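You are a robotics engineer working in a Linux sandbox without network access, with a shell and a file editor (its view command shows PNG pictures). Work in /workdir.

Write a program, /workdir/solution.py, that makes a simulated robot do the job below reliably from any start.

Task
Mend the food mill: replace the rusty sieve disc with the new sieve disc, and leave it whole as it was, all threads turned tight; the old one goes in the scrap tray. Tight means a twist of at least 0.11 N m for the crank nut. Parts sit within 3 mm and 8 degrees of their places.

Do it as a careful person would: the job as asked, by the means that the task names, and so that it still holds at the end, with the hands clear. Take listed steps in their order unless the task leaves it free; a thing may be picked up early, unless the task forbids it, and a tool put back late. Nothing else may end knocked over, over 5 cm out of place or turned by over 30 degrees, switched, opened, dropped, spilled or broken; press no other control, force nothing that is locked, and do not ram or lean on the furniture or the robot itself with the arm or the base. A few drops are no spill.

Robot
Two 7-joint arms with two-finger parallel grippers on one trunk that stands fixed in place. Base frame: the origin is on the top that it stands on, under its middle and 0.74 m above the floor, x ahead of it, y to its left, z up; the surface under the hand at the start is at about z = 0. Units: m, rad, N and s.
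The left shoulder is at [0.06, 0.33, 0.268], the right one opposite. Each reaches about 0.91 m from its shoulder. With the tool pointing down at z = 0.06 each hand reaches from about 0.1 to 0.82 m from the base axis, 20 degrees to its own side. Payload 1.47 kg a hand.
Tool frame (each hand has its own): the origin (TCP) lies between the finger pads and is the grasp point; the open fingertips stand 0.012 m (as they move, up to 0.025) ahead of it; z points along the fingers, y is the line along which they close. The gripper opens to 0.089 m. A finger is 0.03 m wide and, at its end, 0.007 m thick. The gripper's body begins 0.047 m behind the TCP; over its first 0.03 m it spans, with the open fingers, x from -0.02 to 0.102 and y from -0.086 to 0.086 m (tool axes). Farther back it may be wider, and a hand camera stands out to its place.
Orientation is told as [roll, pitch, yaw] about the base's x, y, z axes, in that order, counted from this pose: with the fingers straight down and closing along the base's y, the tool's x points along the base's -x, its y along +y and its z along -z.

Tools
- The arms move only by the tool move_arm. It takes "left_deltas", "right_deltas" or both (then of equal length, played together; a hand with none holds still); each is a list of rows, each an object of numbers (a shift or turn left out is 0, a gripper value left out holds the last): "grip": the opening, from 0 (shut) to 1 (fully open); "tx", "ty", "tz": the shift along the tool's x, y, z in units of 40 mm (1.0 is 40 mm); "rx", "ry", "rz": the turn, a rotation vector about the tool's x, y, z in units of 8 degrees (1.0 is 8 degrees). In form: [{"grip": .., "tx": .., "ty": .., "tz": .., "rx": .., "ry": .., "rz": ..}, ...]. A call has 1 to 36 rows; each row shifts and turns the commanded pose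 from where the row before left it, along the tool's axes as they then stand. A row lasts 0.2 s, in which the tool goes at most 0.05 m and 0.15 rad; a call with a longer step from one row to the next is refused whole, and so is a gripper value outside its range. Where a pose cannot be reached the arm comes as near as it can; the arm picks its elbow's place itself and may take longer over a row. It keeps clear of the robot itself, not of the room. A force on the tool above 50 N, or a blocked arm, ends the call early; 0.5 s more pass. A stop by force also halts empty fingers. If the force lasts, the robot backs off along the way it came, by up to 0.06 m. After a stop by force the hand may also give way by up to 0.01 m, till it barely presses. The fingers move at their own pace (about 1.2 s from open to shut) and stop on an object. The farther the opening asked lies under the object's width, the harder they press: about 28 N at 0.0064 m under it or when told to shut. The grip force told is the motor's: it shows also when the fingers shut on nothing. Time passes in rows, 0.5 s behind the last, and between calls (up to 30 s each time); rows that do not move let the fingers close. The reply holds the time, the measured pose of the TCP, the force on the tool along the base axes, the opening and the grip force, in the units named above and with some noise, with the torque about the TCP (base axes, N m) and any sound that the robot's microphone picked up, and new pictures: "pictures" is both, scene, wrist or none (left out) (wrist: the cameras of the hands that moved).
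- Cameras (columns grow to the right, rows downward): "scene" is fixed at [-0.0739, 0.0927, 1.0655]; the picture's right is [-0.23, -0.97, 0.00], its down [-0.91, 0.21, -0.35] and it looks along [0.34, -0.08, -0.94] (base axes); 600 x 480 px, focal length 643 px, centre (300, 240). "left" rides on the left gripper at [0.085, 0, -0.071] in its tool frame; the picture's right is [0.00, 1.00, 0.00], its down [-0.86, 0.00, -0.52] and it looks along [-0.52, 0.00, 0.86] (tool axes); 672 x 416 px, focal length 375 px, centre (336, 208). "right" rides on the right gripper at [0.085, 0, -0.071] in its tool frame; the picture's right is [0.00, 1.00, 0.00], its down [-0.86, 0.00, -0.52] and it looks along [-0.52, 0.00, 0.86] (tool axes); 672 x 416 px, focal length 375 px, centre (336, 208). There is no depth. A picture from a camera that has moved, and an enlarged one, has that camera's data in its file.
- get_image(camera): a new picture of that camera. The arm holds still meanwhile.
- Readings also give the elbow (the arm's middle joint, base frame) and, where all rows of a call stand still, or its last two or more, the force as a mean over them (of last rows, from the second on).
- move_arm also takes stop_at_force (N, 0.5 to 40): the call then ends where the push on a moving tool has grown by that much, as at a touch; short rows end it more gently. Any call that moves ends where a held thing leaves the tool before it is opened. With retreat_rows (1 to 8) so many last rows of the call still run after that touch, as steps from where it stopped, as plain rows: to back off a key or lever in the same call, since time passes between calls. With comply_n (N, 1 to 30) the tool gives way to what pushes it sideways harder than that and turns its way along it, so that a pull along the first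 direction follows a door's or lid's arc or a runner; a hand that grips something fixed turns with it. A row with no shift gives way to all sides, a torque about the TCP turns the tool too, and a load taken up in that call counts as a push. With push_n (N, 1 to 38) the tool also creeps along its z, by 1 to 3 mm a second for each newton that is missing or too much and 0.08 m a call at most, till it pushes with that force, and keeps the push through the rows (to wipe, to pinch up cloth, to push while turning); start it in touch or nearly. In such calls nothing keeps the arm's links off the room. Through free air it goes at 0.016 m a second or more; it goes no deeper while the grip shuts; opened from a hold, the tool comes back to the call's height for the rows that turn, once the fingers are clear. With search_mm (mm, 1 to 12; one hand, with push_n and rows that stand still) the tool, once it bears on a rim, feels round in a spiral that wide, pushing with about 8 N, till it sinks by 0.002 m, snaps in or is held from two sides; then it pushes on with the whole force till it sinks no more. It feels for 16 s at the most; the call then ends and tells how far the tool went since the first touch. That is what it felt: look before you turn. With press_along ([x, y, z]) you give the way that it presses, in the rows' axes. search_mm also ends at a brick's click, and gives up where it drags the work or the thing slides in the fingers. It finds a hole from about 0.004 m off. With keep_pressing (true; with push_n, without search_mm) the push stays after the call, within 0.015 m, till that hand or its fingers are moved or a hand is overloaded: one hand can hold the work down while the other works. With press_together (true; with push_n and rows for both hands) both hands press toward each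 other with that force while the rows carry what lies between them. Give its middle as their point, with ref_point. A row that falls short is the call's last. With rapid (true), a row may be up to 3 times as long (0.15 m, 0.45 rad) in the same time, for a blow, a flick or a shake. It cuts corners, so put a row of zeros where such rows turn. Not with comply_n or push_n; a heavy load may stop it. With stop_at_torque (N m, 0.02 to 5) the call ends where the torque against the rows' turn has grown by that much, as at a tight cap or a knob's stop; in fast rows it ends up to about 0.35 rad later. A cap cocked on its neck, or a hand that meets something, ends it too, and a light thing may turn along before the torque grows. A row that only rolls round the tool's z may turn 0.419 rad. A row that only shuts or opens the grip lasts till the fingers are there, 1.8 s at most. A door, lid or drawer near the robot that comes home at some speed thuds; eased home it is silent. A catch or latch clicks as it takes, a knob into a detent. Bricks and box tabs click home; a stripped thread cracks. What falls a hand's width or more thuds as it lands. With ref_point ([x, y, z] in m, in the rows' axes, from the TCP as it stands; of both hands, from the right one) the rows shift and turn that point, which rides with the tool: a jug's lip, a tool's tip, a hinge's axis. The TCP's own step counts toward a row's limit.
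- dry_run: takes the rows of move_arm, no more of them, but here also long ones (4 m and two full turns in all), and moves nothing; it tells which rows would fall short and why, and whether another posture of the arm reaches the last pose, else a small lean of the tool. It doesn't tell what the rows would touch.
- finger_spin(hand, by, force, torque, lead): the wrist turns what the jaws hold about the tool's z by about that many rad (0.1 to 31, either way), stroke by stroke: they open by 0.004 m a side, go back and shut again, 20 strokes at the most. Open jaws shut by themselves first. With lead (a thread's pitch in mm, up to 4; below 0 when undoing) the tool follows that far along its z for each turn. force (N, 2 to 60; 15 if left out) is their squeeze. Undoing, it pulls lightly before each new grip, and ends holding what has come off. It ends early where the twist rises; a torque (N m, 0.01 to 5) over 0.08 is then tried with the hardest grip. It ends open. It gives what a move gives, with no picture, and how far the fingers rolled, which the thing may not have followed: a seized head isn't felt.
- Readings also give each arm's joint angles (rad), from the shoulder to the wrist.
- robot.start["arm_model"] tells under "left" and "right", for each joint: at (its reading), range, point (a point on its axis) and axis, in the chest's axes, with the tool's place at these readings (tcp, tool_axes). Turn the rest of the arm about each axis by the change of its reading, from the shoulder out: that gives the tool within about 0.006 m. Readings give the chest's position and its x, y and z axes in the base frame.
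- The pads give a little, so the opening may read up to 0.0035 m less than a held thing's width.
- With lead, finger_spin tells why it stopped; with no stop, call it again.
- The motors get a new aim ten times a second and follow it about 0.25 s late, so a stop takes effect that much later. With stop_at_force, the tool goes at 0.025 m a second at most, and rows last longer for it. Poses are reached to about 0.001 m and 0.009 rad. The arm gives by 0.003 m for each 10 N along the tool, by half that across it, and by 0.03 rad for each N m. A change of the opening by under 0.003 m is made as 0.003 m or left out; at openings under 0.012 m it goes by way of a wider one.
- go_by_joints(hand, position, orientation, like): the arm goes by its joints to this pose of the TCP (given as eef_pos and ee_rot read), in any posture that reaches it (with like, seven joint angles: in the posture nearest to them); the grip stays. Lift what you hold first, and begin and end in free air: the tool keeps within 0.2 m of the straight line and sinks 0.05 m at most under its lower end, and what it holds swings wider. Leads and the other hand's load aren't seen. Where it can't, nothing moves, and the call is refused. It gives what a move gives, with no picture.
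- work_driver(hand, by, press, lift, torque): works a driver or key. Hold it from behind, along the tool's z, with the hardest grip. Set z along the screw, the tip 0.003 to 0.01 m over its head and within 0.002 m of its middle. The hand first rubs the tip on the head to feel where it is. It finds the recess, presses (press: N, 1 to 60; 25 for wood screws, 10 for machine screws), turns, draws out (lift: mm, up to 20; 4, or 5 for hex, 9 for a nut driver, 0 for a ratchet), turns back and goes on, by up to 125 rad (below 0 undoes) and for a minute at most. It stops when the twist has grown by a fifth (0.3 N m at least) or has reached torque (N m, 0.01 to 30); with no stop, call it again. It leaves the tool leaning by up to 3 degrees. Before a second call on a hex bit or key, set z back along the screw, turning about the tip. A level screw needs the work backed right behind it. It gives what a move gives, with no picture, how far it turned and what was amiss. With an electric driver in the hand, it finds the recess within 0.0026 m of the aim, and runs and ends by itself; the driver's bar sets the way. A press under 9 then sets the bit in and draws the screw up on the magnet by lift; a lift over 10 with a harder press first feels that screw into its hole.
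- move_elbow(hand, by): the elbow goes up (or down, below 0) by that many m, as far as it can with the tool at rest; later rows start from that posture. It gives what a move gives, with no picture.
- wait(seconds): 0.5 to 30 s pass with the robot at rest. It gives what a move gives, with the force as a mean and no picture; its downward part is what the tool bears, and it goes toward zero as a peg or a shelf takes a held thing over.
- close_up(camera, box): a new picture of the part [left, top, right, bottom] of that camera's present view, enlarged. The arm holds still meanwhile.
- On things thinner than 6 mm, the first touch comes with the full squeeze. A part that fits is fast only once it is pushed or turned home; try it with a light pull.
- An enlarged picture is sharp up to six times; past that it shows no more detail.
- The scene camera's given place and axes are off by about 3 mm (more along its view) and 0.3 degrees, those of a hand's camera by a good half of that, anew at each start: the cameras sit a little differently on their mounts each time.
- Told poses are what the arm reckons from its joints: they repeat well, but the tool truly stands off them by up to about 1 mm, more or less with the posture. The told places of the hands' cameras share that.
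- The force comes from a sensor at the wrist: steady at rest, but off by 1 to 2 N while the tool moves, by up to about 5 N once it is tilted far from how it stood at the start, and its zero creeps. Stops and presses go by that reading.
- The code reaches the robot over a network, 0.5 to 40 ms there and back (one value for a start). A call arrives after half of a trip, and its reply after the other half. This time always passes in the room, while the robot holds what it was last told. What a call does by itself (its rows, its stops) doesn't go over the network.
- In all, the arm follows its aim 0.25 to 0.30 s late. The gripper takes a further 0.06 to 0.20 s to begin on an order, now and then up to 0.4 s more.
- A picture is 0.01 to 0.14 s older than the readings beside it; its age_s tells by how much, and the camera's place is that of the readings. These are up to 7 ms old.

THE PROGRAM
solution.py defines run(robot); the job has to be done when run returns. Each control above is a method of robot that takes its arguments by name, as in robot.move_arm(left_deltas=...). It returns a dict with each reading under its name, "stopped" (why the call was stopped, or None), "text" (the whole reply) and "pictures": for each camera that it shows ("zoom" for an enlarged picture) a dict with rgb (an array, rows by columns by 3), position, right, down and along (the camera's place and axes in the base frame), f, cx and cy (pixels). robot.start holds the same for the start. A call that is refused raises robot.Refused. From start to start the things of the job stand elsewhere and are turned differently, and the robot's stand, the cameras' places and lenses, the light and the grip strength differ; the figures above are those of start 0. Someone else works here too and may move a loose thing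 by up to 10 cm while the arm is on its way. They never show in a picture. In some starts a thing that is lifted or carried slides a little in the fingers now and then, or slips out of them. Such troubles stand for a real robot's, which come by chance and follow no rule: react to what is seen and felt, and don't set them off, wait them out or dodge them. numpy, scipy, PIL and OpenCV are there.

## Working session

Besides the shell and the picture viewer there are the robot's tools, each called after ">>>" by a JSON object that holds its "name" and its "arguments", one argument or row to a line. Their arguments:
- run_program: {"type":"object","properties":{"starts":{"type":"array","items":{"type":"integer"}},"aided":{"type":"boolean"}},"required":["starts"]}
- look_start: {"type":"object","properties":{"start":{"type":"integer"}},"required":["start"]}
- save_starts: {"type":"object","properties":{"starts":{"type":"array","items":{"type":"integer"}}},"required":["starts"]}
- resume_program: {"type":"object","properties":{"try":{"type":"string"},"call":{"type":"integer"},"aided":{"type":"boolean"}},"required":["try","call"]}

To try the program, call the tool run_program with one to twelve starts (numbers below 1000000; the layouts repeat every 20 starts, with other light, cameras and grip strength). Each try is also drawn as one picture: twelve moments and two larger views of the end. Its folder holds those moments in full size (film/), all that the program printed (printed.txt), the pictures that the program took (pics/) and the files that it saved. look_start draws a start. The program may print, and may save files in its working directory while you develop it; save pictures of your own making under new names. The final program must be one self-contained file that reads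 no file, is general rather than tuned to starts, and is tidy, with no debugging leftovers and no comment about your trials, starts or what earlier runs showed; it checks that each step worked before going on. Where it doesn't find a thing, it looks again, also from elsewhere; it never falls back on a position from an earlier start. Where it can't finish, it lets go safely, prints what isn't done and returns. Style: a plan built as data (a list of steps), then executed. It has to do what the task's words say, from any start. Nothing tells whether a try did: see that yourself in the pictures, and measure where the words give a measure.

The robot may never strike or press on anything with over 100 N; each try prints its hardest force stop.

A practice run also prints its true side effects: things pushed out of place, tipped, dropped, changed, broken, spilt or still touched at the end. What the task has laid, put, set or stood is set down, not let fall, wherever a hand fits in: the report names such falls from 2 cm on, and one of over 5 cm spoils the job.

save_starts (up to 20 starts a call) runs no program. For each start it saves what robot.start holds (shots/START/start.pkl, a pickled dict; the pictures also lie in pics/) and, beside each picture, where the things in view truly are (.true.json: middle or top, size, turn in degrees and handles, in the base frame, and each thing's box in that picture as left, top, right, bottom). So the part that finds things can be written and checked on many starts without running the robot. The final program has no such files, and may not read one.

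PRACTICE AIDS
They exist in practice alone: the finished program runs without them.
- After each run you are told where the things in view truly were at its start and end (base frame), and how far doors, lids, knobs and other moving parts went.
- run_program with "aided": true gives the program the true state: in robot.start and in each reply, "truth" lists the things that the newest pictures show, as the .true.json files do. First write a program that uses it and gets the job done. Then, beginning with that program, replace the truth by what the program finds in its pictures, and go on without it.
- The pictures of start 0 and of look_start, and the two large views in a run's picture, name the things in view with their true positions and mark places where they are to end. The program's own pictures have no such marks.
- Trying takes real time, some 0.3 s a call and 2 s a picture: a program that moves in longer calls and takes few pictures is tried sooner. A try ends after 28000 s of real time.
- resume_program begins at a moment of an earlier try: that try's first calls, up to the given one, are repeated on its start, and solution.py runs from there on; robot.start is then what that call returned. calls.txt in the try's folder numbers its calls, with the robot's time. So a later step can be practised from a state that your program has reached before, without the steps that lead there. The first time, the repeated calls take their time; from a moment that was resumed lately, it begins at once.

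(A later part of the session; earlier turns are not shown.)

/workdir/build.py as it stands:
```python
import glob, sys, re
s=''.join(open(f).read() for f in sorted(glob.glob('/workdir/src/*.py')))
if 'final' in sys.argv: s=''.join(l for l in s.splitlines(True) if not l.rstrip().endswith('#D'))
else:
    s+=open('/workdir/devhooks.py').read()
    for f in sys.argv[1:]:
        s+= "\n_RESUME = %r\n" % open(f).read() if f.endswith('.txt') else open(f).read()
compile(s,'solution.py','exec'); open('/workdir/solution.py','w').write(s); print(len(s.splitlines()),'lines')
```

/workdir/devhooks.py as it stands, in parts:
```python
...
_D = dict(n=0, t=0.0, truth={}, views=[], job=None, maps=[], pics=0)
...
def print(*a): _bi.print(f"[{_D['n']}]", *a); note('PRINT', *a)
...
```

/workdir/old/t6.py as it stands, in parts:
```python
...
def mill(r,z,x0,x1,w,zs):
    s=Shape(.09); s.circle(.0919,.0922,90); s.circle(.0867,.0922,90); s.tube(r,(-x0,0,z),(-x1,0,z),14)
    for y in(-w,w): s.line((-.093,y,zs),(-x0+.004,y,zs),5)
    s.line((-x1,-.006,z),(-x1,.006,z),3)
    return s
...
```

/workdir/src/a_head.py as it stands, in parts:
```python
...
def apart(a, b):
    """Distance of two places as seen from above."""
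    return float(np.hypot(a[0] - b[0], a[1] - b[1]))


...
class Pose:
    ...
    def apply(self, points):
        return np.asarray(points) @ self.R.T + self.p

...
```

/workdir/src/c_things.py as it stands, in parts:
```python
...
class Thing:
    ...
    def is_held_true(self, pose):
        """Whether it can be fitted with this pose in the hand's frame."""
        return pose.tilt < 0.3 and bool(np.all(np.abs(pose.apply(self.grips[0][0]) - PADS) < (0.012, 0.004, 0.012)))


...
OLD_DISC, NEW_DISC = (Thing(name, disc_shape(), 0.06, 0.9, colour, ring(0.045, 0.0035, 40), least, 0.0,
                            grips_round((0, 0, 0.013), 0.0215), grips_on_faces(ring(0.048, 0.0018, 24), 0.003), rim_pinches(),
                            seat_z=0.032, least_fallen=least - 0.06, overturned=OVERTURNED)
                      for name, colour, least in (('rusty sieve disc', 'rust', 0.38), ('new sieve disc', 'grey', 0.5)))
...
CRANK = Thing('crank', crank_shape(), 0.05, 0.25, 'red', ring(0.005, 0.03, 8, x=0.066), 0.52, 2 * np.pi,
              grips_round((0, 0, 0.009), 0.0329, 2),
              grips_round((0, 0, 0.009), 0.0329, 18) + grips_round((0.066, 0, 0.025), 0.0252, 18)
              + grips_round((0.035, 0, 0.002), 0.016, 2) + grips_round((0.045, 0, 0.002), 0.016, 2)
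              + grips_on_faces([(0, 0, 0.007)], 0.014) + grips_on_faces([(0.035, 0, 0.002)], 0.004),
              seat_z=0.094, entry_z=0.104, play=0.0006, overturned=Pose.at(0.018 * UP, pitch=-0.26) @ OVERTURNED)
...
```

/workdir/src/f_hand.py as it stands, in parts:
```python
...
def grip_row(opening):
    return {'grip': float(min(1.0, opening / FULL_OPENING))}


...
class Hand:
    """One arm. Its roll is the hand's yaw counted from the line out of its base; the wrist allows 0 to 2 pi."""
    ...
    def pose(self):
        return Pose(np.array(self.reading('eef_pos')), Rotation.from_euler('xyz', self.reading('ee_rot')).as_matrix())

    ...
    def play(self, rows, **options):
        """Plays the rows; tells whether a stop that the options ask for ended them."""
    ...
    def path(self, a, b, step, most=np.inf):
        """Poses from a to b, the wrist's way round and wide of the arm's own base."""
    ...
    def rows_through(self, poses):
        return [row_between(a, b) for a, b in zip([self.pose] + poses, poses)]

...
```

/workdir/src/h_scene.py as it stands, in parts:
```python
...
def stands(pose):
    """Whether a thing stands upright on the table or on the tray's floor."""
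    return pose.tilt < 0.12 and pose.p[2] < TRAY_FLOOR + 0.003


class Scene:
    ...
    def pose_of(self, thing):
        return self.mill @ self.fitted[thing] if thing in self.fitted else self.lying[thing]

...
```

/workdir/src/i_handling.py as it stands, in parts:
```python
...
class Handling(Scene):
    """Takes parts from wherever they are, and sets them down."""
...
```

>>> {"name": "run_program", "arguments": {
  "starts": [0,3,6,9,14,17],
  "aided": true
}}

```text
start 0: the program ran to its end; ended at 702 s after 361 calls; force stops 0; side effects: none; picture: runs/057_start0/film.png
truly, at the start (base frame, m): food mill bowl middle [0.265, -0.015, 0.059], turned -142.0 degrees; sieve disc middle [0.349, -0.301, 0.01], turned -163.0 degrees; mill paddle middle [0.212, -0.045, 0.07], turned -142.0 degrees; mill crank middle [0.193, -0.059, 0.11], turned -142.0 degrees; crank nut middle [0.219, -0.04, 0.117], turned -142.0 degrees; rusty sieve disc middle [0.219, -0.04, 0.042], turned -142.0 degrees; scrap tray inside top [0.3, 0.27, 0.004], turned -90.0 degrees; leaflet middle [0.572, -0.148, 0.133], turned -88.0 degrees; scrap tray middle [0.3, 0.27, 0.01], turned -90.0 degrees
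truly, at the end (base frame, m): food mill bowl middle [0.263, -0.015, 0.059], turned -143.0 degrees; sieve disc middle [0.216, -0.039, 0.042], turned -106.0 degrees; mill paddle middle [0.21, -0.044, 0.07], turned -141.0 degrees; mill crank middle [0.192, -0.059, 0.111], turned -143.0 degrees; crank nut middle [0.217, -0.039, 0.117], turned -144.0 degrees; rusty sieve disc middle [0.3, 0.271, 0.014], turned -96.0 degrees; scrap tray inside top [0.3, 0.27, 0.004], turned -90.0 degrees
[112] FORCED DROP ('crank', np.True_) 0 14
[142] FORCED DROP ('paddle', np.True_) 5 22
[250] FORCED DROP ('paddle', np.False_) 1 13
[254] put the paddle back: the paddle slipped out of the fingers
[361] The mill is mended.

start 3: the program ran to its end; ended at 704 s after 365 calls; force stops 0; side effects: none; picture: runs/057_start3/film.png
truly, at the start (base frame, m): food mill bowl middle [0.247, -0.044, 0.059], turned -110.0 degrees; sieve disc middle [0.303, -0.353, 0.01], turned -136.0 degrees; mill paddle middle [0.219, -0.097, 0.07], turned -110.0 degrees; mill crank middle [0.211, -0.119, 0.11], turned -110.0 degrees; crank nut middle [0.222, -0.089, 0.117], turned -110.0 degrees; rusty sieve disc middle [0.222, -0.089, 0.042], turned -110.0 degrees; leaflet middle [0.608, -0.1, 0.133], turned -75.0 degrees; scrap tray middle [0.3, 0.27, 0.01], turned -90.0 degrees
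truly, at the end (base frame, m): food mill bowl middle [0.245, -0.042, 0.059], turned -111.0 degrees; sieve disc middle [0.218, -0.087, 0.042], turned -83.0 degrees; mill paddle middle [0.216, -0.095, 0.07], turned -112.0 degrees; mill crank middle [0.207, -0.116, 0.11], turned -113.0 degrees; crank nut middle [0.219, -0.087, 0.117], turned -166.0 degrees; rusty sieve disc middle [0.3, 0.272, 0.014], turned -59.0 degrees; scrap tray inside top [0.3, 0.27, 0.004], turned -90.0 degrees
[113] FORCED DROP ('crank', np.True_) 1 14
[137] FORCED DROP ('paddle', np.True_) 3 22
[176] FORCED DROP ('rusty sieve disc', np.True_) 1 23
[180] put the rusty disc in the scrap tray: the rusty sieve disc slipped out of the fingers
[365] The mill is mended.

start 6: the program ran to its end; ended at 671 s after 346 calls; force stops 0; side effects: none; picture: runs/057_start6/film.png
truly, at the start (base frame, m): food mill bowl middle [0.342, -0.044, 0.059], turned -89.0 degrees; sieve disc middle [0.241, -0.284, 0.01], turned -93.0 degrees; mill paddle middle [0.334, -0.104, 0.07], turned -89.0 degrees; mill crank middle [0.335, -0.127, 0.11], turned -89.0 degrees; crank nut middle [0.334, -0.095, 0.117], turned -89.0 degrees; rusty sieve disc middle [0.334, -0.095, 0.042], turned -89.0 degrees; scrap tray inside top [0.3, 0.27, 0.004], turned -90.0 degrees; leaflet middle [0.621, -0.071, 0.133], turned -104.0 degrees
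truly, at the end (base frame, m): food mill bowl middle [0.34, -0.044, 0.059], turned -91.0 degrees; sieve disc middle [0.331, -0.095, 0.042], turned -37.0 degrees; mill paddle middle [0.331, -0.104, 0.07], turned -89.0 degrees; mill crank middle [0.332, -0.127, 0.11], turned -90.0 degrees; crank nut middle [0.331, -0.096, 0.117], turned 2.0 degrees; rusty sieve disc middle [0.3, 0.272, 0.014], turned -42.0 degrees; scrap tray inside top [0.3, 0.27, 0.004], turned -90.0 degrees
[105] FORCED DROP ('crank', np.True_) 0 14
[346] The mill is mended.

start 9: the program ran to its end; ended at 897 s after 480 calls; force stops 0; side effects: none; picture: runs/057_start9/film.png
truly, at the start (base frame, m): food mill bowl middle [0.321, -0.017, 0.059], turned -90.0 degrees; sieve disc middle [0.227, -0.27, 0.01], turned -167.0 degrees; mill paddle middle [0.313, -0.077, 0.07], turned -90.0 degrees; mill crank middle [0.313, -0.1, 0.11], turned -90.0 degrees; crank nut middle [0.313, -0.068, 0.117], turned -90.0 degrees; rusty sieve disc middle [0.313, -0.068, 0.042], turned -90.0 degrees; scrap tray inside top [0.25, 0.32, 0.004], turned -90.0 degrees; leaflet middle [0.585, 0.006, 0.133], turned -99.0 degrees; scrap tray middle [0.25, 0.32, 0.01], turned -90.0 degrees
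truly, at the end (base frame, m): food mill bowl middle [0.323, -0.022, 0.059], turned -94.0 degrees; sieve disc middle [0.311, -0.073, 0.042], turned -140.0 degrees; mill paddle middle [0.311, -0.081, 0.07], turned -93.0 degrees; mill crank middle [0.31, -0.104, 0.111], turned -94.0 degrees; crank nut middle [0.311, -0.073, 0.117], turned 36.0 degrees; rusty sieve disc middle [0.251, 0.318, 0.014], turned 2.0 degrees; scrap tray inside top [0.25, 0.32, 0.004], turned -90.0 degrees
[107] FORCED DROP ('crank', np.True_) 1 14
[138] FORCED DROP ('paddle', np.True_) 7 22
[142] lift the paddle out and lay it aside: the paddle slipped out of the fingers
[199] FORCED DROP ('rusty sieve disc', np.True_) 8 23
[203] put the rusty disc in the scrap tray: the rusty sieve disc slipped out of the fingers
[262] FORCED DROP ('new sieve disc', np.False_) 3 14
[266] put the new disc in: the new sieve disc slipped out of the fingers
[362] put the crank back: the crank does not go onto the post
[480] The mill is mended.

start 14: the program ran to its end; ended at 806 s after 412 calls; force stops 0; side effects: none; picture: runs/057_start14/film.png
truly, at the start (base frame, m): food mill bowl middle [0.251, -0.002, 0.059], turned -91.0 degrees; sieve disc middle [0.272, -0.299, 0.01], turned -34.0 degrees; mill paddle middle [0.24, -0.062, 0.07], turned -91.0 degrees; mill crank middle [0.24, -0.085, 0.11], turned -91.0 degrees; crank nut middle [0.241, -0.053, 0.117], turned -91.0 degrees; rusty sieve disc middle [0.241, -0.053, 0.042], turned -91.0 degrees; leaflet middle [0.569, -0.094, 0.133], turned -78.0 degrees; scrap tray middle [0.3, 0.27, 0.01], turned -90.0 degrees
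truly, at the end (base frame, m): food mill bowl middle [0.252, -0.004, 0.059], turned -91.0 degrees; sieve disc middle [0.243, -0.055, 0.042], turned 10.0 degrees; mill paddle middle [0.242, -0.064, 0.07], turned -92.0 degrees; mill crank middle [0.242, -0.087, 0.11], turned -92.0 degrees; rusty sieve disc middle [0.3, 0.267, 0.014], turned -15.0 degrees; scrap tray inside top [0.3, 0.27, 0.004], turned -90.0 degrees
[109] FORCED DROP ('crank', np.True_) 1 14
[144] FORCED DROP ('paddle', np.True_) 6 22
[148] lift the paddle out and lay it aside: the paddle slipped out of the fingers
[205] FORCED DROP ('rusty sieve disc', np.True_) 2 23
[209] put the rusty disc in the scrap tray: the rusty sieve disc slipped out of the fingers
[273] FORCED DROP ('new sieve disc', np.False_) 1 14
[277] put the new disc in: the new sieve disc slipped out of the fingers
[412] The mill is mended.

start 17: the program ran to its end; ended at 751 s after 372 calls; force stops 0; side effects: none; picture: runs/057_start17/film.png
truly, at the start (base frame, m): food mill bowl middle [0.205, -0.037, 0.059], turned -84.0 degrees; sieve disc middle [0.202, -0.295, 0.01], turned -111.0 degrees; mill paddle middle [0.202, -0.097, 0.07], turned -84.0 degrees; mill crank middle [0.205, -0.121, 0.11], turned -84.0 degrees; crank nut middle [0.202, -0.089, 0.117], turned -84.0 degrees; rusty sieve disc middle [0.202, -0.089, 0.042], turned -84.0 degrees; scrap tray inside top [0.25, 0.22, 0.004], turned -90.0 degrees; leaflet middle [0.549, 0.059, 0.133], turned -98.0 degrees
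truly, at the end (base frame, m): food mill bowl middle [0.211, -0.044, 0.059], turned -86.0 degrees; sieve disc middle [0.206, -0.095, 0.042], turned -59.0 degrees; mill paddle middle [0.207, -0.104, 0.07], turned -85.0 degrees; mill crank middle [0.209, -0.127, 0.11], turned -86.0 degrees; crank nut middle [0.206, -0.096, 0.117], turned -152.0 degrees; rusty sieve disc middle [0.25, 0.223, 0.014], turned -77.0 degrees; scrap tray inside top [0.25, 0.22, 0.004], turned -90.0 degrees
[116] FORCED DROP ('crank', np.True_) 0 14
[139] FORCED DROP ('paddle', np.True_) 1 22
[177] FORCED DROP ('rusty sieve disc', np.True_) 5 23
[181] put the rusty disc in the scrap tray: the rusty sieve disc slipped out of the fingers
[254] FORCED DROP ('new sieve disc', np.False_) 6 14
[258] put the new disc in: the new sieve disc slipped out of the fingers
[372] The mill is mended.
```

```bash
cd /workdir; for r in runs/057_*; do echo == $r; grep -E 'drag|unloaded|PRINT|STOP' $r/log.txt | cut -c1-170; done; echo; awk '/===== put the crank back/{f=1} /===== start the crank/{f=0} f' runs/057_start9/log.txt | cut -c1-190 | head -70
```

```text
== runs/057_start0
  [112 212s] PRINT FORCED DROP ('crank', np.True_) 0 14
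  [142 263s] PRINT FORCED DROP ('paddle', np.True_) 5 22
  [250 460s] PRINT FORCED DROP ('paddle', np.False_) 1 13
  [254 464s] PRINT put the paddle back: the paddle slipped out of the fingers
  [293 542s] drag [ 0.2169 -0.0396  0.1231] [ 0.2166 -0.0398  0.1198] [-0.7, -0.1, 0.8] 0.0329
  [294 543s] drag [ 0.2168 -0.04    0.1232] [ 0.2166 -0.0398  0.1198] [-0.1, -0.3, 0.8] 0.0329
  [361 702s] PRINT The mill is mended.
== runs/057_start14
  [109 211s] PRINT FORCED DROP ('crank', np.True_) 1 14
  [144 270s] PRINT FORCED DROP ('paddle', np.True_) 6 22
  [148 275s] PRINT lift the paddle out and lay it aside: the paddle slipped out of the fingers
  [205 386s] PRINT FORCED DROP ('rusty sieve disc', np.True_) 2 23
  [209 391s] PRINT put the rusty disc in the scrap tray: the rusty sieve disc slipped out of the fingers
  [273 509s] PRINT FORCED DROP ('new sieve disc', np.False_) 1 14
  [277 513s] PRINT put the new disc in: the new sieve disc slipped out of the fingers
  [307 580s] drag [ 0.2418 -0.0564  0.1006] [ 0.2421 -0.0568  0.0978] [-0.5, -0.5, 1.0] 0.0205
  [340 636s] drag [ 0.2412 -0.0555  0.1233] [ 0.2414 -0.0558  0.1199] [-0.3, 0.1, 0.8] 0.0329
  [341 637s] drag [ 0.242  -0.0556  0.1231] [ 0.2414 -0.0558  0.1199] [-0.4, -0.2, 1.0] 0.0329
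  [412 806s] PRINT The mill is mended.
== runs/057_start17
  [116 220s] PRINT FORCED DROP ('crank', np.True_) 0 14
  [139 259s] PRINT FORCED DROP ('paddle', np.True_) 1 22
  [177 327s] PRINT FORCED DROP ('rusty sieve disc', np.True_) 5 23
  [181 332s] PRINT put the rusty disc in the scrap tray: the rusty sieve disc slipped out of the fingers
  [254 486s] PRINT FORCED DROP ('new sieve disc', np.False_) 6 14
  [258 491s] PRINT put the new disc in: the new sieve disc slipped out of the fingers
  [284 550s] drag [ 0.2044 -0.0923  0.1004] [ 0.2043 -0.0931  0.0978] [-0.2, -0.6, 0.1] 0.0221
  [285 552s] drag [ 0.2042 -0.0927  0.1004] [ 0.2043 -0.0931  0.0978] [-0.2, -1.1, 0.4] 0.0221
  [305 588s] drag [ 0.2042 -0.0935  0.1226] [ 0.2042 -0.0933  0.1194] [-0.4, -0.6, 0.2] 0.0326
  [306 589s] drag [ 0.2043 -0.0929  0.1226] [ 0.2042 -0.0933  0.1194] [-0.5, -0.6, -0.1] 0.0326
  [372 751s] PRINT The mill is mended.
== runs/057_start3
  [113 210s] PRINT FORCED DROP ('crank', np.True_) 1 14
  [137 248s] PRINT FORCED DROP ('paddle', np.True_) 3 22
  [176 317s] PRINT FORCED DROP ('rusty sieve disc', np.True_) 1 23
  [180 321s] PRINT put the rusty disc in the scrap tray: the rusty sieve disc slipped out of the fingers
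  [274 514s] drag [ 0.2186 -0.0873  0.0996] [ 0.2187 -0.0877  0.0969] [-0.5, -0.1, 0.4] 0.0205
  [275 516s] drag [ 0.2187 -0.0875  0.0997] [ 0.2187 -0.0877  0.0969] [-0.5, 0.2, 0.6] 0.0205
  [299 556s] drag [ 0.2193 -0.0872  0.1224] [ 0.2191 -0.0872  0.1183] [-0.4, -0.5, 0.2] 0.0328
  [300 557s] drag [ 0.2192 -0.0873  0.1223] [ 0.2191 -0.0872  0.1183] [-0.5, -0.4, 0.4] 0.0328
  [365 704s] PRINT The mill is mended.
== runs/057_start6
  [105 198s] PRINT FORCED DROP ('crank', np.True_) 0 14
  [246 451s] drag [ 0.3314 -0.0962  0.0999] [ 0.3311 -0.0959  0.097 ] [-1.0, -0.1, 0.3] 0.0205
  [247 452s] drag [ 0.3314 -0.0962  0.1   ] [ 0.3311 -0.0959  0.097 ] [-0.6, 0.2, 0.2] 0.0205
  [278 503s] drag [ 0.3321 -0.0946  0.1212] [ 0.3316 -0.0948  0.1184] [-0.8, 0.3, 0.2] 0.0328
  [346 671s] PRINT The mill is mended.
== runs/057_start9
  [107 201s] PRINT FORCED DROP ('crank', np.True_) 1 14
  [138 250s] PRINT FORCED DROP ('paddle', np.True_) 7 22
  [142 256s] PRINT lift the paddle out and lay it aside: the paddle slipped out of the fingers
  [199 363s] PRINT FORCED DROP ('rusty sieve disc', np.True_) 8 23
  [203 369s] PRINT put the rusty disc in the scrap tray: the rusty sieve disc slipped out of the fingers
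  [262 479s] PRINT FORCED DROP ('new sieve disc', np.False_) 3 14
  [266 484s] PRINT put the new disc in: the new sieve disc slipped out of the fingers
  [296 550s] drag [ 0.3117 -0.0731  0.0994] [ 0.312  -0.0728  0.0968] [0.2, 0.2, 0.4] 0.0216
  [297 551s] drag [ 0.3119 -0.0729  0.0994] [ 0.312  -0.0728  0.0968] [0.2, 0.3, 0.3] 0.0216
  [362 652s] PRINT put the crank back: the crank does not go onto the post
  [413 738s] drag [ 0.312  -0.0708  0.1215] [ 0.3118 -0.0706  0.1189] [-0.2, 0.3, 0.2] 0.0328
  [414 739s] drag [ 0.3121 -0.0705  0.1215] [ 0.3118 -0.0706  0.1189] [-0.2, 0.3, 0.5] 0.0328
  [480 897s] PRINT The mill is mended.

  [300 554s] ===== put the crank back
  [301 554s] chosen right 0.0155 2 0 [ 0.4666 -0.3855  0.028 ] [ 0.  0. -0.] 2.0218
  [309 570s] standing crank [(0.83, array([ 0.467, -0.386,  0.   ]), 1.0)]
  [309 570s]    truth crank err mm [ 1.1 -0.1 -0.2] yaw -123.6 -123.0 tilt 0.0 0 at [0.448, -0.412, 0.017]
  [312 574s] near crank 0.8615 [ 466.4 -385.8    0. ] -123.5348 [0. 0. 0.] 1
  [312 574s]    truth crank err mm [ 0.9 -0.2 -0.2] yaw -123.5 -123.0 tilt 0.0 0 at [0.448, -0.412, 0.017]
  [320 588s] held crank 0.3498 [  0.3   1.  -27.4] [ 0.1322  0.3427 -0.    ] -2.2213 | 0.5763 [  3.8   0.5 -30.7] [0.1 9.  0. ] -0.6125
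  [320 588s] held crank 0.5763 [  3.8   0.5 -30.7] [0.1 9.  0. ] -0.6125 | 0.5763 [  3.8   0.5 -30.7] [0.1 9.  0. ] -0.6125
  [320 588s]    truth crank err mm [ 1.3 -3.1 -2.7] yaw -94.0 -95.0 tilt 9.4 10 at [0.309, -0.107, 0.158]
  [320 588s] rim 0.8856 [ 0.3128 -0.0733  0.    ]
  [320 588s]    truth food mill bowl err mm [ 1.1 -0.4 -0. ] yaw -92.0 -92.0 tilt 0.0 0 at [0.322, -0.022, 0.059]
  [320 588s] near paddle 0.6255 [312.7 -72.7  36. ] -93.3265 [ 0.  0. -0.] 1
  [320 588s]    truth paddle err mm [ 1.2 -0.6  0. ] yaw -93.3 -93.0 tilt 0.0 0 at [0.311, -0.081, 0.07]
  [327 600s] enter [ 0.3124 -0.0647  0.1376] [ 0.3127 -0.064   0.1237]
  [328 602s] stalled -0.0017 [-0.3, -1.2, 0.3]
  [330 605s] enter [ 0.3127 -0.0645  0.1376] [ 0.3127 -0.0646  0.1238]
  [331 607s] stalled -0.0018 [0.2, -0.5, 0.5]
  [337 615s] enter [ 0.3127 -0.0638  0.1374] [ 0.3127 -0.0634  0.1236]
  [338 617s] stalled -0.0015 [0.4, -3.1, 0.5]
  [344 625s] enter [ 0.3131 -0.0642  0.1375] [ 0.3133 -0.0641  0.1237]
  [345 627s] stalled -0.0016 [0.0, -1.1, 0.5]
  [347 630s] enter [ 0.3122 -0.0639  0.1378] [ 0.3121 -0.064   0.1237]
  [348 632s] stalled -0.0026 [-0.2, 0.4, 0.3]
  [354 640s] enter [ 0.3124 -0.0653  0.138 ] [ 0.3126 -0.0652  0.1239]
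  [355 642s] stalled -0.0029 [-0.2, 0.7, -0.4]
  [361 650s] enter [ 0.3127 -0.0628  0.137 ] [ 0.3127 -0.0629  0.1235]
  [362 652s] stalled -0.0009 [-0.2, -2.6, -0.3]
  [362 652s] PRINT put the crank back: the crank does not go onto the post
  [363 655s] spot [ 0.45 -0.41  0.  ] 0.5404
  [364 655s] chosen right 0.0025 70 0 [ 0.4797 -0.3854  0.0297] [-0.1 -9.   0. ] 2.3212
  [372 669s] held crank 0.6462 [  3.6   1.  -30.9] [-0.3  8.2  0. ] -2.0969 | 0.7339 [ -0.5   0.9 -27.2] [0.1 8.  0. ] -0.797
  [372 669s]    truth crank err mm [ 1.2 -0.8  0. ] yaw -141.8 -142.0 tilt 0.9 1 at [0.452, -0.407, 0.11]
  [372 669s] ground 84 84
  [373 669s] chosen right 0.0001 70 0 [ 0.4785 -0.3928  0.027 ] [-0.3 -8.   0. ] 2.4533
  [375 676s] contact True 0.0001 0.0678
  [378 679s] standing crank [(0.82, array([ 0.476, -0.394,  0.   ]), 1.0)]
  [378 679s]    truth crank err mm [ 0.9 -0.7 -0.2] yaw -151.2 -151.0 tilt 0.0 0 at [0.447, -0.409, 0.017]
  [385 691s] rim 0.8447 [ 0.3127 -0.0728  0.    ]
  [385 691s]    truth food mill bowl err mm [ 1.  -0.8 -0. ] yaw -92.0 -92.0 tilt 0.0 0 at [0.322, -0.021, 0.059]
  [385 691s] near paddle 0.6491 [312.7 -72.   37.4] -93.3442 [ 0.066  -0.3837  0.    ] 1
  [385 691s]    truth paddle err mm [1.2 0.  1.4] yaw -93.3 -93.0 tilt 0.4 0 at [0.311, -0.081, 0.07]
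  [385 691s] ===== put the crank back
  [386 691s] chosen right 0.0008 2 0 [ 0.4756 -0.3945  0.028 ] [ 0.  0. -0.] 2.4849
  [394 706s] standing crank [(0.83, array([ 0.475, -0.395,  0.   ]), 1.0)]
  [394 706s]    truth crank err mm [ 0.5 -1.  -0.2] yaw -151.1 -151.0 tilt 0.0 0 at [0.447, -0.409, 0.017]
  [397 710s] near crank 0.8381 [ 475.5 -394.9    0. ] -151.0583 [ 0.  0. -0.] 1
  [397 710s]    truth crank err mm [ 0.8 -1.3 -0.2] yaw -151.1 -151.0 tilt 0.0 0 at [0.447, -0.409, 0.017]
  [405 724s] held crank 0.7559 [  0.9   0.7 -27.9] [-0.0218  0.3662 -0.    ] -1.4399 | 0.6897 [  0.5   0.6 -27.8] [-0.   3.3 -0. ] -1.1185
  [405 724s]    truth crank err mm [-0.   0.3 -0.2] yaw -94.8 -94.0 tilt 0.5 0 at [0.311, -0.104, 0.164]
  [405 724s] rim 0.8996 [ 0.3126 -0.0729  0.    ]
  [405 724s]    truth food mill bowl err mm [ 0.9 -0.9 -0. ] yaw -92.0 -92.0 tilt 0.0 0 at [0.322, -0.021, 0.059]
  [405 724s] near paddle 0.5976 [312.4 -71.7  37.4] -93.4974 [-0.     -0.3837 -0.    ] 1
  [405 724s]    truth paddle err mm [1.  0.3 1.4] yaw -93.5 -93.0 tilt 0.4 0 at [0.311, -0.081, 0.07]
  [411 734s] enter [ 0.312  -0.0706  0.1367] [ 0.3118 -0.0706  0.1219]
  [413 738s] drag [ 0.312  -0.0708  0.1215] [ 0.3118 -0.0706  0.1189] [-0.2, 0.3, 0.2] 0.0328
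  [414 739s] drag [ 0.3121 -0.0705  0.1215] [ 0.3118 -0.0706  0.1189] [-0.2, 0.3, 0.5] 0.0328
  [414 739s] down -0.0004 [-0.2, 0.3, 0.5]
  [418 744s] rim 0.7812 [ 0.3125 -0.073   0.    ]
  [418 744s]    truth food mill bowl err mm [ 0.8 -1.  -0. ] yaw -92.0 -92.0 tilt 0.0 0 at [0.322, -0.021, 0.059]
  [418 744s] near crank 0.6859 [313.5 -73.8  94.2] -88.9914 [-0.3  8.8 -0. ] 1
  [418 744s]    truth crank err mm [ 0.2 -1.7 -1. ] yaw -89.0 -89.0 tilt 8.8 10 at [0.314, -0.106, 0.107]
```

```bash
cd /workdir; cat > xhoist.py <<'E'

# the mill is hoisted by its post, and the crank is held knob first, for testing the recovery
_post = dict(seen=set())
_feel = Hand.feel
def _feel_drop(self, target, force, slowly=0.01, crawl=0.002):
    job = _D['job']
    if self.part is OLD_DISC and not _post['seen'] and target.p[2] - self.pose.p[2] > 0.05 and apart(self.pose.p, job.mill.p) < 0.01:
        _post['seen'].add(1)
        rows = self.rows_through(self.path(self.pose, target, 0.005))
        print('FORCED HOIST')
        part = self.part; self.part = None
        self.play(rows[:4]); self.play([grip_row(self.opening + 0.006)]); self.play([grip_row(0.0)])
        self.part = part
        return self.play(rows[4:4 + int(abs(self.link.robot.start['left_eef_pos'][0] * 1e4)) % 9 + 6])
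    return _feel(self, target, force, slowly, crawl)
Hand.feel = _feel_drop
_ways = Handling.ways_to_take
def _ways_knob(self, hand, part, holds):
    for cost, poses, hold in _ways(self, hand, part, holds):
        if part is CRANK and _D['step'].aim == 'put the crank back' and part.is_held_true(hold.pose) and stands(self.pose_of(part)):
            cost += -0.7 if hold.pose.apply(part.shape.middle)[0] < 0 else 0.7
        yield cost, poses, hold
Handling.ways_to_take = _ways_knob
E
python3 build.py xhoist.py
```

```text
2379 lines
```

>>> {"name": "run_program", "arguments": {
  "starts": [300,1,5,12],
  "aided": true
}}

```text
start 300: the program ran to its end; ended at 896 s after 446 calls; force stops 0; side effects: none; picture: runs/058_start300/film.png
truly, at the start (base frame, m): food mill bowl middle [0.265, -0.015, 0.059], turned -142.0 degrees; sieve disc middle [0.349, -0.301, 0.01], turned -163.0 degrees; mill paddle middle [0.212, -0.045, 0.07], turned -142.0 degrees; mill crank middle [0.193, -0.059, 0.11], turned -142.0 degrees; crank nut middle [0.219, -0.04, 0.117], turned -142.0 degrees; rusty sieve disc middle [0.219, -0.04, 0.042], turned -142.0 degrees; scrap tray inside top [0.3, 0.27, 0.004], turned -90.0 degrees; leaflet middle [0.572, -0.148, 0.133], turned -88.0 degrees; scrap tray middle [0.3, 0.27, 0.01], turned -90.0 degrees
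truly, at the end (base frame, m): food mill bowl middle [0.236, -0.068, 0.059], turned -145.0 degrees; rusty sieve disc middle [0.3, 0.27, 0.014], turned -83.0 degrees; scrap tray inside top [0.3, 0.27, 0.004], turned -90.0 degrees
[172] FORCED HOIST
[176] put the rusty disc in the scrap tray: the rusty sieve disc slipped out of the fingers
[299] put the crank back: the crank slipped out of the fingers
[446] The mill is mended.

start 1: the program ran to its end; ended at 1252 s after 627 calls; force stops 0; side effects: none; picture: runs/058_start1/film.png
truly, at the start (base frame, m): food mill bowl middle [0.208, -0.015, 0.059], turned -85.0 degrees; sieve disc middle [0.336, -0.268, 0.01], turned 176.0 degrees; mill paddle middle [0.203, -0.075, 0.07], turned -85.0 degrees; mill crank middle [0.206, -0.099, 0.11], turned -85.0 degrees; crank nut middle [0.203, -0.066, 0.117], turned -85.0 degrees; rusty sieve disc middle [0.203, -0.066, 0.042], turned -85.0 degrees; scrap tray inside top [0.3, 0.27, 0.004], turned -90.0 degrees; leaflet middle [0.601, 0.019, 0.133], turned -109.0 degrees; scrap tray middle [0.3, 0.27, 0.01], turned -90.0 degrees
truly, at the end (base frame, m): food mill bowl middle [0.207, -0.026, 0.055], turned -85.0 degrees; sieve disc middle [0.336, -0.268, 0.01], turned 176.0 degrees; mill paddle middle [0.482, -0.364, 0.034], turned -147.0 degrees; mill crank middle [0.369, 0.069, 0.017], turned -68.0 degrees; crank nut middle [0.371, -0.39, 0.009], turned 60.0 degrees; rusty sieve disc middle [0.199, -0.079, 0.066], turned -88.0 degrees; scrap tray inside top [0.3, 0.27, 0.004], turned -90.0 degrees
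[172] FORCED HOIST
[176] put the rusty disc in the scrap tray: the rusty sieve disc slipped out of the fingers
[210] put the rusty disc in the scrap tray: the mill is not to be seen
[234] put the rusty disc in the scrap tray: the mill is not to be seen
[257] put the rusty disc in the scrap tray: the mill is not to be seen
[280] put the rusty disc in the scrap tray: the mill is not to be seen
[303] put the rusty disc in the scrap tray: the mill is not to be seen
[326] put the rusty disc in the scrap tray: the mill is not to be seen
[349] put the rusty disc in the scrap tray: the mill is not to be seen
[372] put the rusty disc in the scrap tray: the mill is not to be seen
[395] put the rusty disc in the scrap tray: the mill is not to be seen
[418] put the rusty disc in the scrap tray: the mill is not to be seen
[441] put the rusty disc in the scrap tray: the mill is not to be seen
[464] put the rusty disc in the scrap tray: the mill is not to be seen
[487] put the rusty disc in the scrap tray: the mill is not to be seen
[510] put the rusty disc in the scrap tray: the mill is not to be seen
[533] put the rusty disc in the scrap tray: the mill is not to be seen
[556] put the rusty disc in the scrap tray: the mill is not to be seen
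[579] put the rusty disc in the scrap tray: the mill is not to be seen
[602] put the rusty disc in the scrap tray: the mill is not to be seen
[625] put the rusty disc in the scrap tray: the mill is not to be seen
[627] Not done: put the rusty disc in the scrap tray; put the new disc in; put the paddle back; put the crank back; start the crank nut on its thread; turn the crank nut tight; check that the mill is whole; take the hands clear

start 5: the program ran to its end; ended at 678 s after 344 calls; force stops 0; side effects: none; picture: runs/058_start5/film.png
truly, at the start (base frame, m): food mill bowl middle [0.38, -0.017, 0.059], turned -60.0 degrees; mill paddle middle [0.402, -0.074, 0.07], turned -60.0 degrees; mill crank middle [0.414, -0.094, 0.11], turned -60.0 degrees; crank nut middle [0.398, -0.066, 0.117], turned -60.0 degrees; rusty sieve disc middle [0.398, -0.066, 0.042], turned -60.0 degrees; scrap tray inside top [0.3, 0.27, 0.004], turned -90.0 degrees; leaflet middle [0.668, -0.004, 0.133], turned -89.0 degrees; scrap tray middle [0.3, 0.27, 0.01], turned -90.0 degrees
truly, at the end (base frame, m): food mill bowl middle [0.379, -0.063, 0.059], turned -74.0 degrees; sieve disc middle [0.385, -0.115, 0.042], turned 44.0 degrees; mill paddle middle [0.387, -0.123, 0.07], turned -75.0 degrees; mill crank middle [0.393, -0.145, 0.11], turned -76.0 degrees; crank nut middle [0.385, -0.115, 0.117], turned -7.0 degrees; rusty sieve disc middle [0.301, 0.27, 0.014], turned -7.0 degrees; scrap tray inside top [0.3, 0.27, 0.004], turned -90.0 degrees
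[162] FORCED HOIST
[166] put the rusty disc in the scrap tray: the rusty sieve disc slipped out of the fingers
[344] The mill is mended.

start 12: the program ran to its end; ended at 662 s after 344 calls; force stops 0; side effects: none; picture: runs/058_start12/film.png
truly, at the start (base frame, m): food mill bowl middle [0.407, 0.007, 0.059], turned -90.0 degrees; sieve disc middle [0.116, -0.158, 0.01], turned -53.0 degrees; mill paddle middle [0.399, -0.053, 0.07], turned -90.0 degrees; mill crank middle [0.399, -0.077, 0.11], turned -90.0 degrees; crank nut middle [0.399, -0.044, 0.117], turned -90.0 degrees; rusty sieve disc middle [0.399, -0.044, 0.042], turned -90.0 degrees; scrap tray inside top [0.3, 0.27, 0.004], turned -90.0 degrees; scrap tray middle [0.3, 0.27, 0.01], turned -90.0 degrees; leaflet middle [0.649, 0.078, 0.133], turned -97.0 degrees
truly, at the end (base frame, m): food mill bowl middle [0.404, -0.022, 0.059], turned -90.0 degrees; sieve disc middle [0.396, -0.073, 0.042], turned -91.0 degrees; mill crank middle [0.396, -0.104, 0.11], turned -91.0 degrees; crank nut middle [0.396, -0.073, 0.117], turned -41.0 degrees; rusty sieve disc middle [0.3, 0.266, 0.014], turned 14.0 degrees; scrap tray inside top [0.3, 0.27, 0.004], turned -90.0 degrees
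[166] FORCED HOIST
[170] put the rusty disc in the scrap tray: the rusty sieve disc slipped out of the fingers
[344] The mill is mended.
```

```bash
cd /workdir; for r in runs/058_*; do echo == $r; grep -E 'unloaded|PRINT|STOP' $r/log.txt | cut -c1-170; awk '/===== put the crank back/{f=1} /===== start the crank/{f=0} f&&/near paddle|held crank|truth paddle|enter|stalled|chosen/' $r/log.txt | cut -c1-170; done
```

```text
== runs/058_start1
  [172 322s] PRINT FORCED HOIST
  [176 328s] PRINT put the rusty disc in the scrap tray: the rusty sieve disc slipped out of the fingers
  [177 333s] unloaded [ 0.2059 -0.0668  0.1125] [0.8, -0.7, -4.6]
  [210 403s] PRINT put the rusty disc in the scrap tray: the mill is not to be seen
  [234 451s] PRINT put the rusty disc in the scrap tray: the mill is not to be seen
  [257 498s] PRINT put the rusty disc in the scrap tray: the mill is not to be seen
  [280 544s] PRINT put the rusty disc in the scrap tray: the mill is not to be seen
  [303 590s] PRINT put the rusty disc in the scrap tray: the mill is not to be seen
  [326 637s] PRINT put the rusty disc in the scrap tray: the mill is not to be seen
  [349 684s] PRINT put the rusty disc in the scrap tray: the mill is not to be seen
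  [372 730s] PRINT put the rusty disc in the scrap tray: the mill is not to be seen
  [395 777s] PRINT put the rusty disc in the scrap tray: the mill is not to be seen
  [418 824s] PRINT put the rusty disc in the scrap tray: the mill is not to be seen
  [441 871s] PRINT put the rusty disc in the scrap tray: the mill is not to be seen
  [464 918s] PRINT put the rusty disc in the scrap tray: the mill is not to be seen
  [487 964s] PRINT put the rusty disc in the scrap tray: the mill is not to be seen
  [510 1011s] PRINT put the rusty disc in the scrap tray: the mill is not to be seen
  [533 1058s] PRINT put the rusty disc in the scrap tray: the mill is not to be seen
  [556 1105s] PRINT put the rusty disc in the scrap tray: the mill is not to be seen
  [579 1152s] PRINT put the rusty disc in the scrap tray: the mill is not to be seen
  [602 1198s] PRINT put the rusty disc in the scrap tray: the mill is not to be seen
  [625 1245s] PRINT put the rusty disc in the scrap tray: the mill is not to be seen
  [627 1252s] PRINT Not done: put the rusty disc in the scrap tray; put the new disc in; put the paddle back; put the crank back; start the crank nut on its thread; turn 
== runs/058_start12
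  [166 305s] PRINT FORCED HOIST
  [170 310s] PRINT put the rusty disc in the scrap tray: the rusty sieve disc slipped out of the fingers
  [171 312s] unloaded [ 0.401  -0.0461  0.1248] [0.4, -0.1, -4.9]
  [344 662s] PRINT The mill is mended.
  [259 471s] chosen right -0.3711 2 0 [ 0.4379 -0.312   0.028 ] [ 0.  0. -0.] 5.0215
  [270 492s] held crank 0.6604 [ -0.8  -0.7 -28.8] [-0.1921  0.0138 -0.    ] -0.3 | 0.6002 [  4.7  -0.3 -33.4] [-0.1  3.5 -0. ] -0.2375
  [270 492s] near paddle 0.5489 [393.5 -76.4  36. ] -86.0343 [ 0.  0. -0.] 1
  [270 492s]    truth paddle err mm [ 0.1 -1.4  0. ] yaw -86.0 -86.0 tilt 0.0 0 at [0.394, -0.084, 0.07]
  [274 500s] enter [ 0.3925 -0.0758  0.1364] [ 0.3926 -0.0757  0.1228]
== runs/058_start300
  [172 321s] PRINT FORCED HOIST
  [176 327s] PRINT put the rusty disc in the scrap tray: the rusty sieve disc slipped out of the fingers
  [177 329s] unloaded [ 0.2194 -0.0387  0.1408] [0.1, -1.0, -4.2]
  [299 574s] STOP move_arm stopped in row 6 (right hand): the held thing left the tool; the commanded pose is now the measured one
  [299 574s] PRINT put the crank back: the crank slipped out of the fingers
  [446 896s] PRINT The mill is mended.
  [287 548s] chosen right 0.5781 2 0 [ 0.449  -0.5036  0.028 ] [ 0.  0. -0.] 6.0071
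  [308 589s] chosen right 1.0807 356 0 [ 0.3772 -0.4896  0.0327] [10.2 53.9 -0. ] 3.5358
  [318 626s] chosen right 0.0454 280 0 [ 0.2949 -0.3119  0.0365] [  0.1 -35.8  -0. ] 4.7662
  [323 635s] held crank 0.697 [-18.3 -64.1 -31.2] [34.5  8.  -0. ] -2.6126 | 0.7073 [-18.1 -64.4 -31.6] [34.   9.6  0. ] -4.5127
  [324 635s] chosen right 0.0382 280 0 [ 0.2955 -0.3106  0.0363] [  0.2 -35.4  -0. ] 4.7714
  [347 675s] near paddle 0.6484 [189.5 -90.1  36. ] -145.7594 [0. 0. 0.] 1
  [351 687s] near paddle 0.5738 [189.9 -90.8  35.1] -144.9575 [0.2002 0.1611 0.    ] 1
  [351 687s]    truth paddle err mm [-0.4 -0.1 -0.9] yaw -145.0 -144.0 tilt 0.3 0 at [0.183, -0.096, 0.07]
  [352 687s] chosen right 0.5747 2 0 [ 0.3597 -0.3024  0.028 ] [ 0.  0. -0.] 0.2782
  [369 716s] held crank 0.6854 [  0.9   0.8 -28.8] [-0.1382 -0.5253 -0.    ] 0.0923 | 0.6604 [  0.9   0.8 -28.9] [-0.2293 -0.7946 -0.    ] 0.7659
  [369 716s] near paddle 0.6163 [190.3 -90.9  35.1] -144.7902 [-0.      0.1611 -0.    ] 1
  [369 716s]    truth paddle err mm [ 0.  -0.2 -0.9] yaw -144.8 -144.0 tilt 0.2 0 at [0.183, -0.096, 0.07]
  [375 726s] enter [ 0.1894 -0.0922  0.1376] [ 0.1898 -0.0921  0.1228]
== runs/058_start5
  [162 305s] PRINT FORCED HOIST
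  [166 310s] PRINT put the rusty disc in the scrap tray: the rusty sieve disc slipped out of the fingers
  [167 312s] unloaded [ 0.3972 -0.0672  0.1137] [-0.8, -0.1, -4.9]
  [344 678s] PRINT The mill is mended.
  [257 474s] chosen right -0.3751 2 0 [ 0.4013 -0.3509  0.028 ] [0. 0. 0.] 4.4255
  [269 498s] held crank 0.6958 [  0.9   0.8 -28.4] [-0.0364  0.1059 -0.    ] -357.6898 | 0.6479 [  4.    0.5 -30.8] [ 0.1  1.4 -0. ] -359.1668
  [269 498s] near paddle 0.5256 [ 385.4 -115.7   36. ] 48.562 [ 0.  0. -0.] 2
  [269 498s]    truth paddle err mm [ 0.3 -0.2 -0. ] yaw 48.6 -71.0 tilt 0.0 0 at [0.388, -0.124, 0.07]
  [276 510s] enter [ 0.3866 -0.1162  0.1362] [ 0.3864 -0.1163  0.1224]
```

View /workdir/runs/058_start1/film.png

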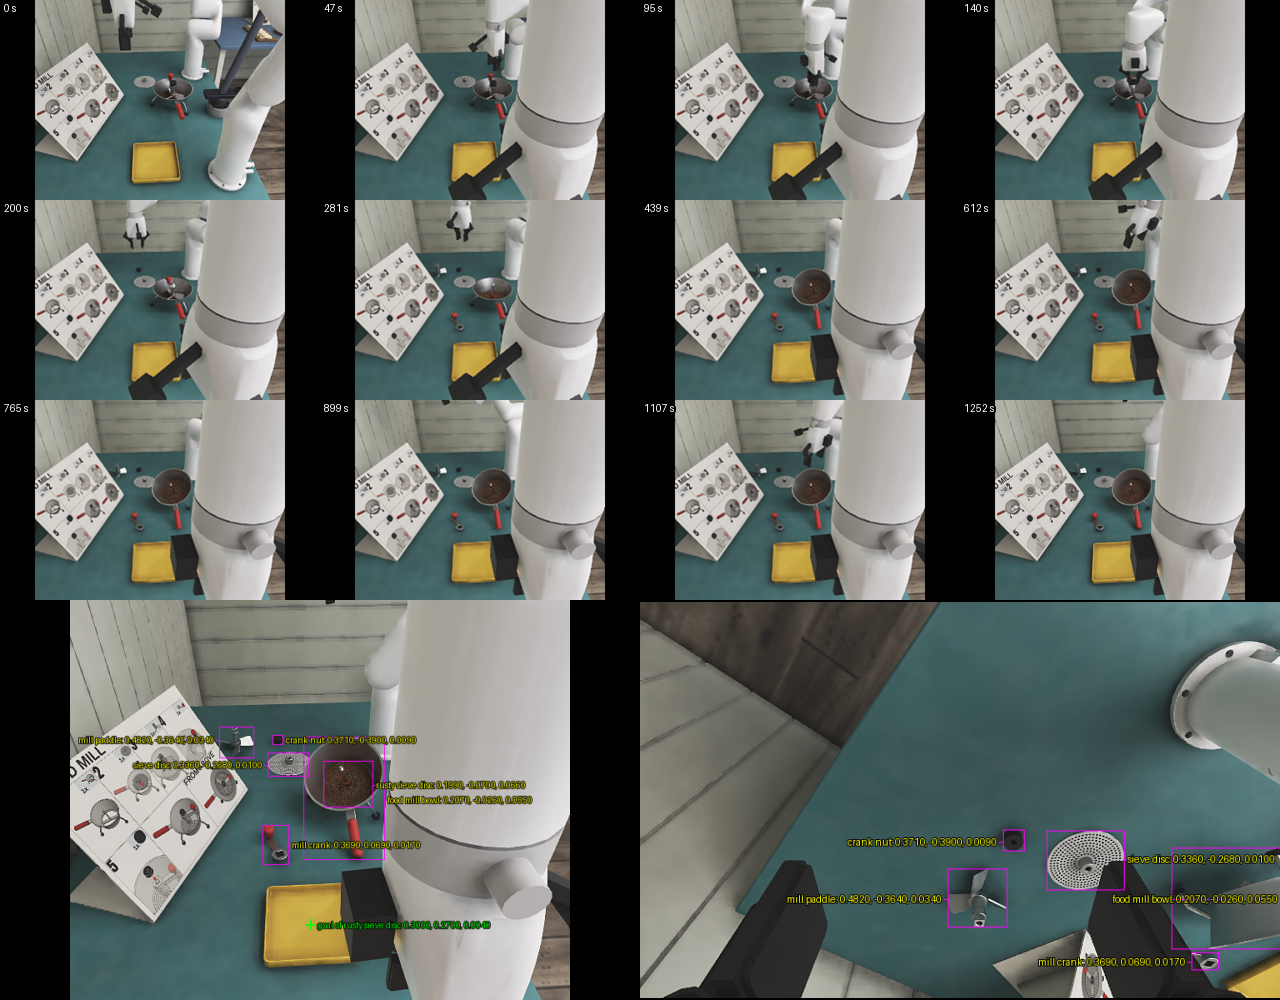

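```bash
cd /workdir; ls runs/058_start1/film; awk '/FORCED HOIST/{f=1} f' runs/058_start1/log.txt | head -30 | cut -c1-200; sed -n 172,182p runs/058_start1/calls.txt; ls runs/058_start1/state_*
```

```text
00_0s.png
01_47s.png
02_95s.png
03_140s.png
04_200s.png
05_281s.png
06_439s.png
07_612s.png
08_765s.png
09_899s.png
10_1107s.png
11_1252s.png
  [172 322s] PRINT FORCED HOIST
  [176 328s] PRINT put the rusty disc in the scrap tray: the rusty sieve disc slipped out of the fingers
  [177 333s] unloaded [ 0.2059 -0.0668  0.1125] [0.8, -0.7, -4.6]
  [193 370s] rim 0.162 [ 0.2094 -0.0785  0.    ]
  [196 373s] rim 0.2556 [ 0.2003 -0.0478  0.    ]
  [198 377s] rim 0.5434 [ 0.2041 -0.07    0.    ]
  [200 381s] rim 0.2598 [ 0.216  -0.0622  0.    ]
  [202 384s] rim 0.3728 [ 0.2312 -0.0258  0.    ]
  [204 387s] rim 0.4145 [ 0.2163 -0.0451  0.    ]
  [206 391s] rim 0.2355 [ 0.3844 -0.1036  0.    ]
  [208 397s] rim 0.5995 [ 0.2094 -0.0682  0.    ]
  [210 403s] rim 0.3062 [ 0.2059 -0.052   0.    ]
  [210 403s] PRINT put the rusty disc in the scrap tray: the mill is not to be seen
  [217 415s] rim 0.1501 [ 0.199  -0.0746  0.    ]
  [220 418s] rim 0.2653 [ 0.2161 -0.0622  0.    ]
  [222 422s] rim 0.5416 [ 0.2042 -0.07    0.    ]
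  [224 426s] rim 0.2469 [ 0.2    -0.0467  0.    ]
  [226 432s] rim 0.3644 [ 0.2315 -0.025   0.    ]
  [228 435s] rim 0.4434 [ 0.2197 -0.0406  0.    ]
  [230 439s] rim 0.231 [ 0.3825 -0.108   0.    ]
  [232 445s] rim 0.6008 [ 0.2093 -0.0638  0.    ]
  [234 451s] rim 0.3059 [ 0.2061 -0.052   0.    ]
  [234 451s] PRINT put the rusty disc in the scrap tray: the mill is not to be seen
  [240 461s] rim 0.1657 [ 0.1942 -0.0714  0.    ]
  [243 464s] rim 0.2577 [ 0.216 -0.062  0.   ]
  [245 468s] rim 0.5453 [ 0.2042 -0.07    0.    ]
  [247 472s] rim 0.2504 [ 0.1999 -0.0469  0.    ]
  [249 479s] rim 0.3685 [ 0.2312 -0.0256  0.    ]
  [251 481s] rim 0.4453 [ 0.2201 -0.0396  0.    ]
  [253 486s] rim 0.2403 [ 0.3825 -0.108   0.    ]
172 321.6 s move_arm
173 323.0 s move_arm
174 324.0 s move_arm
175 325.4 s move_arm
176 328.3 s move_arm
177 333.3 s move_arm
178 334.4 s move_arm
179 337.6 s move_arm
180 339.2 s move_arm
181 341.3 s move_arm
182 348.7 s move_arm
runs/058_start1/state_0.txt
runs/058_start1/state_101.txt
runs/058_start1/state_122.txt
runs/058_start1/state_147.txt
runs/058_start1/state_16.txt
runs/058_start1/state_25.txt
runs/058_start1/state_625.txt
```

```bash
cd /workdir; cat > solution.py <<'E'
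import numpy as np
def run(robot):
    def mv(rows, **o): return robot.move_arm(left_deltas=rows, **o)
    def up(d, n=1): return [{'tz': -d / n / 0.04}] * n
    def z(r): return r['left_eef_pos'][2]
    def tilt():
        r = robot.get_image(camera='left')
        return [(t['centre'], t['tilt']) for t in r['truth'] if 'rusty' in t['name']]
    r = mv([{'grip': 0.3}] + up(0.025, 3))
    for turn in (0, 0.9, 0.9):
        if turn: r = mv([{'rz': np.degrees(turn) / 8 / 3}] * 3)
        for F in (2.0, 2.5, 3.0, 4.0):
            r = mv([{'tx': 0}] * 2); z0 = z(r)
            r = mv(up(0.005, 1)); 
            rows = up(0.05, 10); rows = [dict(rows[0], grip=0.0)] + rows[1:]
            r = mv([{'grip': 0.0}]); z1 = z(r); f1 = r['left_force']
            r = mv(up(0.03, 6), stop_at_force=F)
            print(turn, F, 'open', r['left_opening'], 'before', f1, 'rose mm', round((z(r) - z1) * 1e3, 1), r['left_force'], (r['stopped'] or '')[:18], tilt())
            r = mv(up(z1 - z(r), 6)); r = mv([{'grip': 0.3}]); r = mv(up(z0 - z(r)))
    r = mv(up(0.06, 3))
    for F in (1.5, 2.0, 2.5):
        for k in range(4):
            z1 = z(r); r = mv(up(0.06, 12), stop_at_force=F); print('free', F, round((z(r) - z1) * 1e3, 1)); r = mv(up(z1 - z(r), 3))
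E
```

```text
(no output)
```

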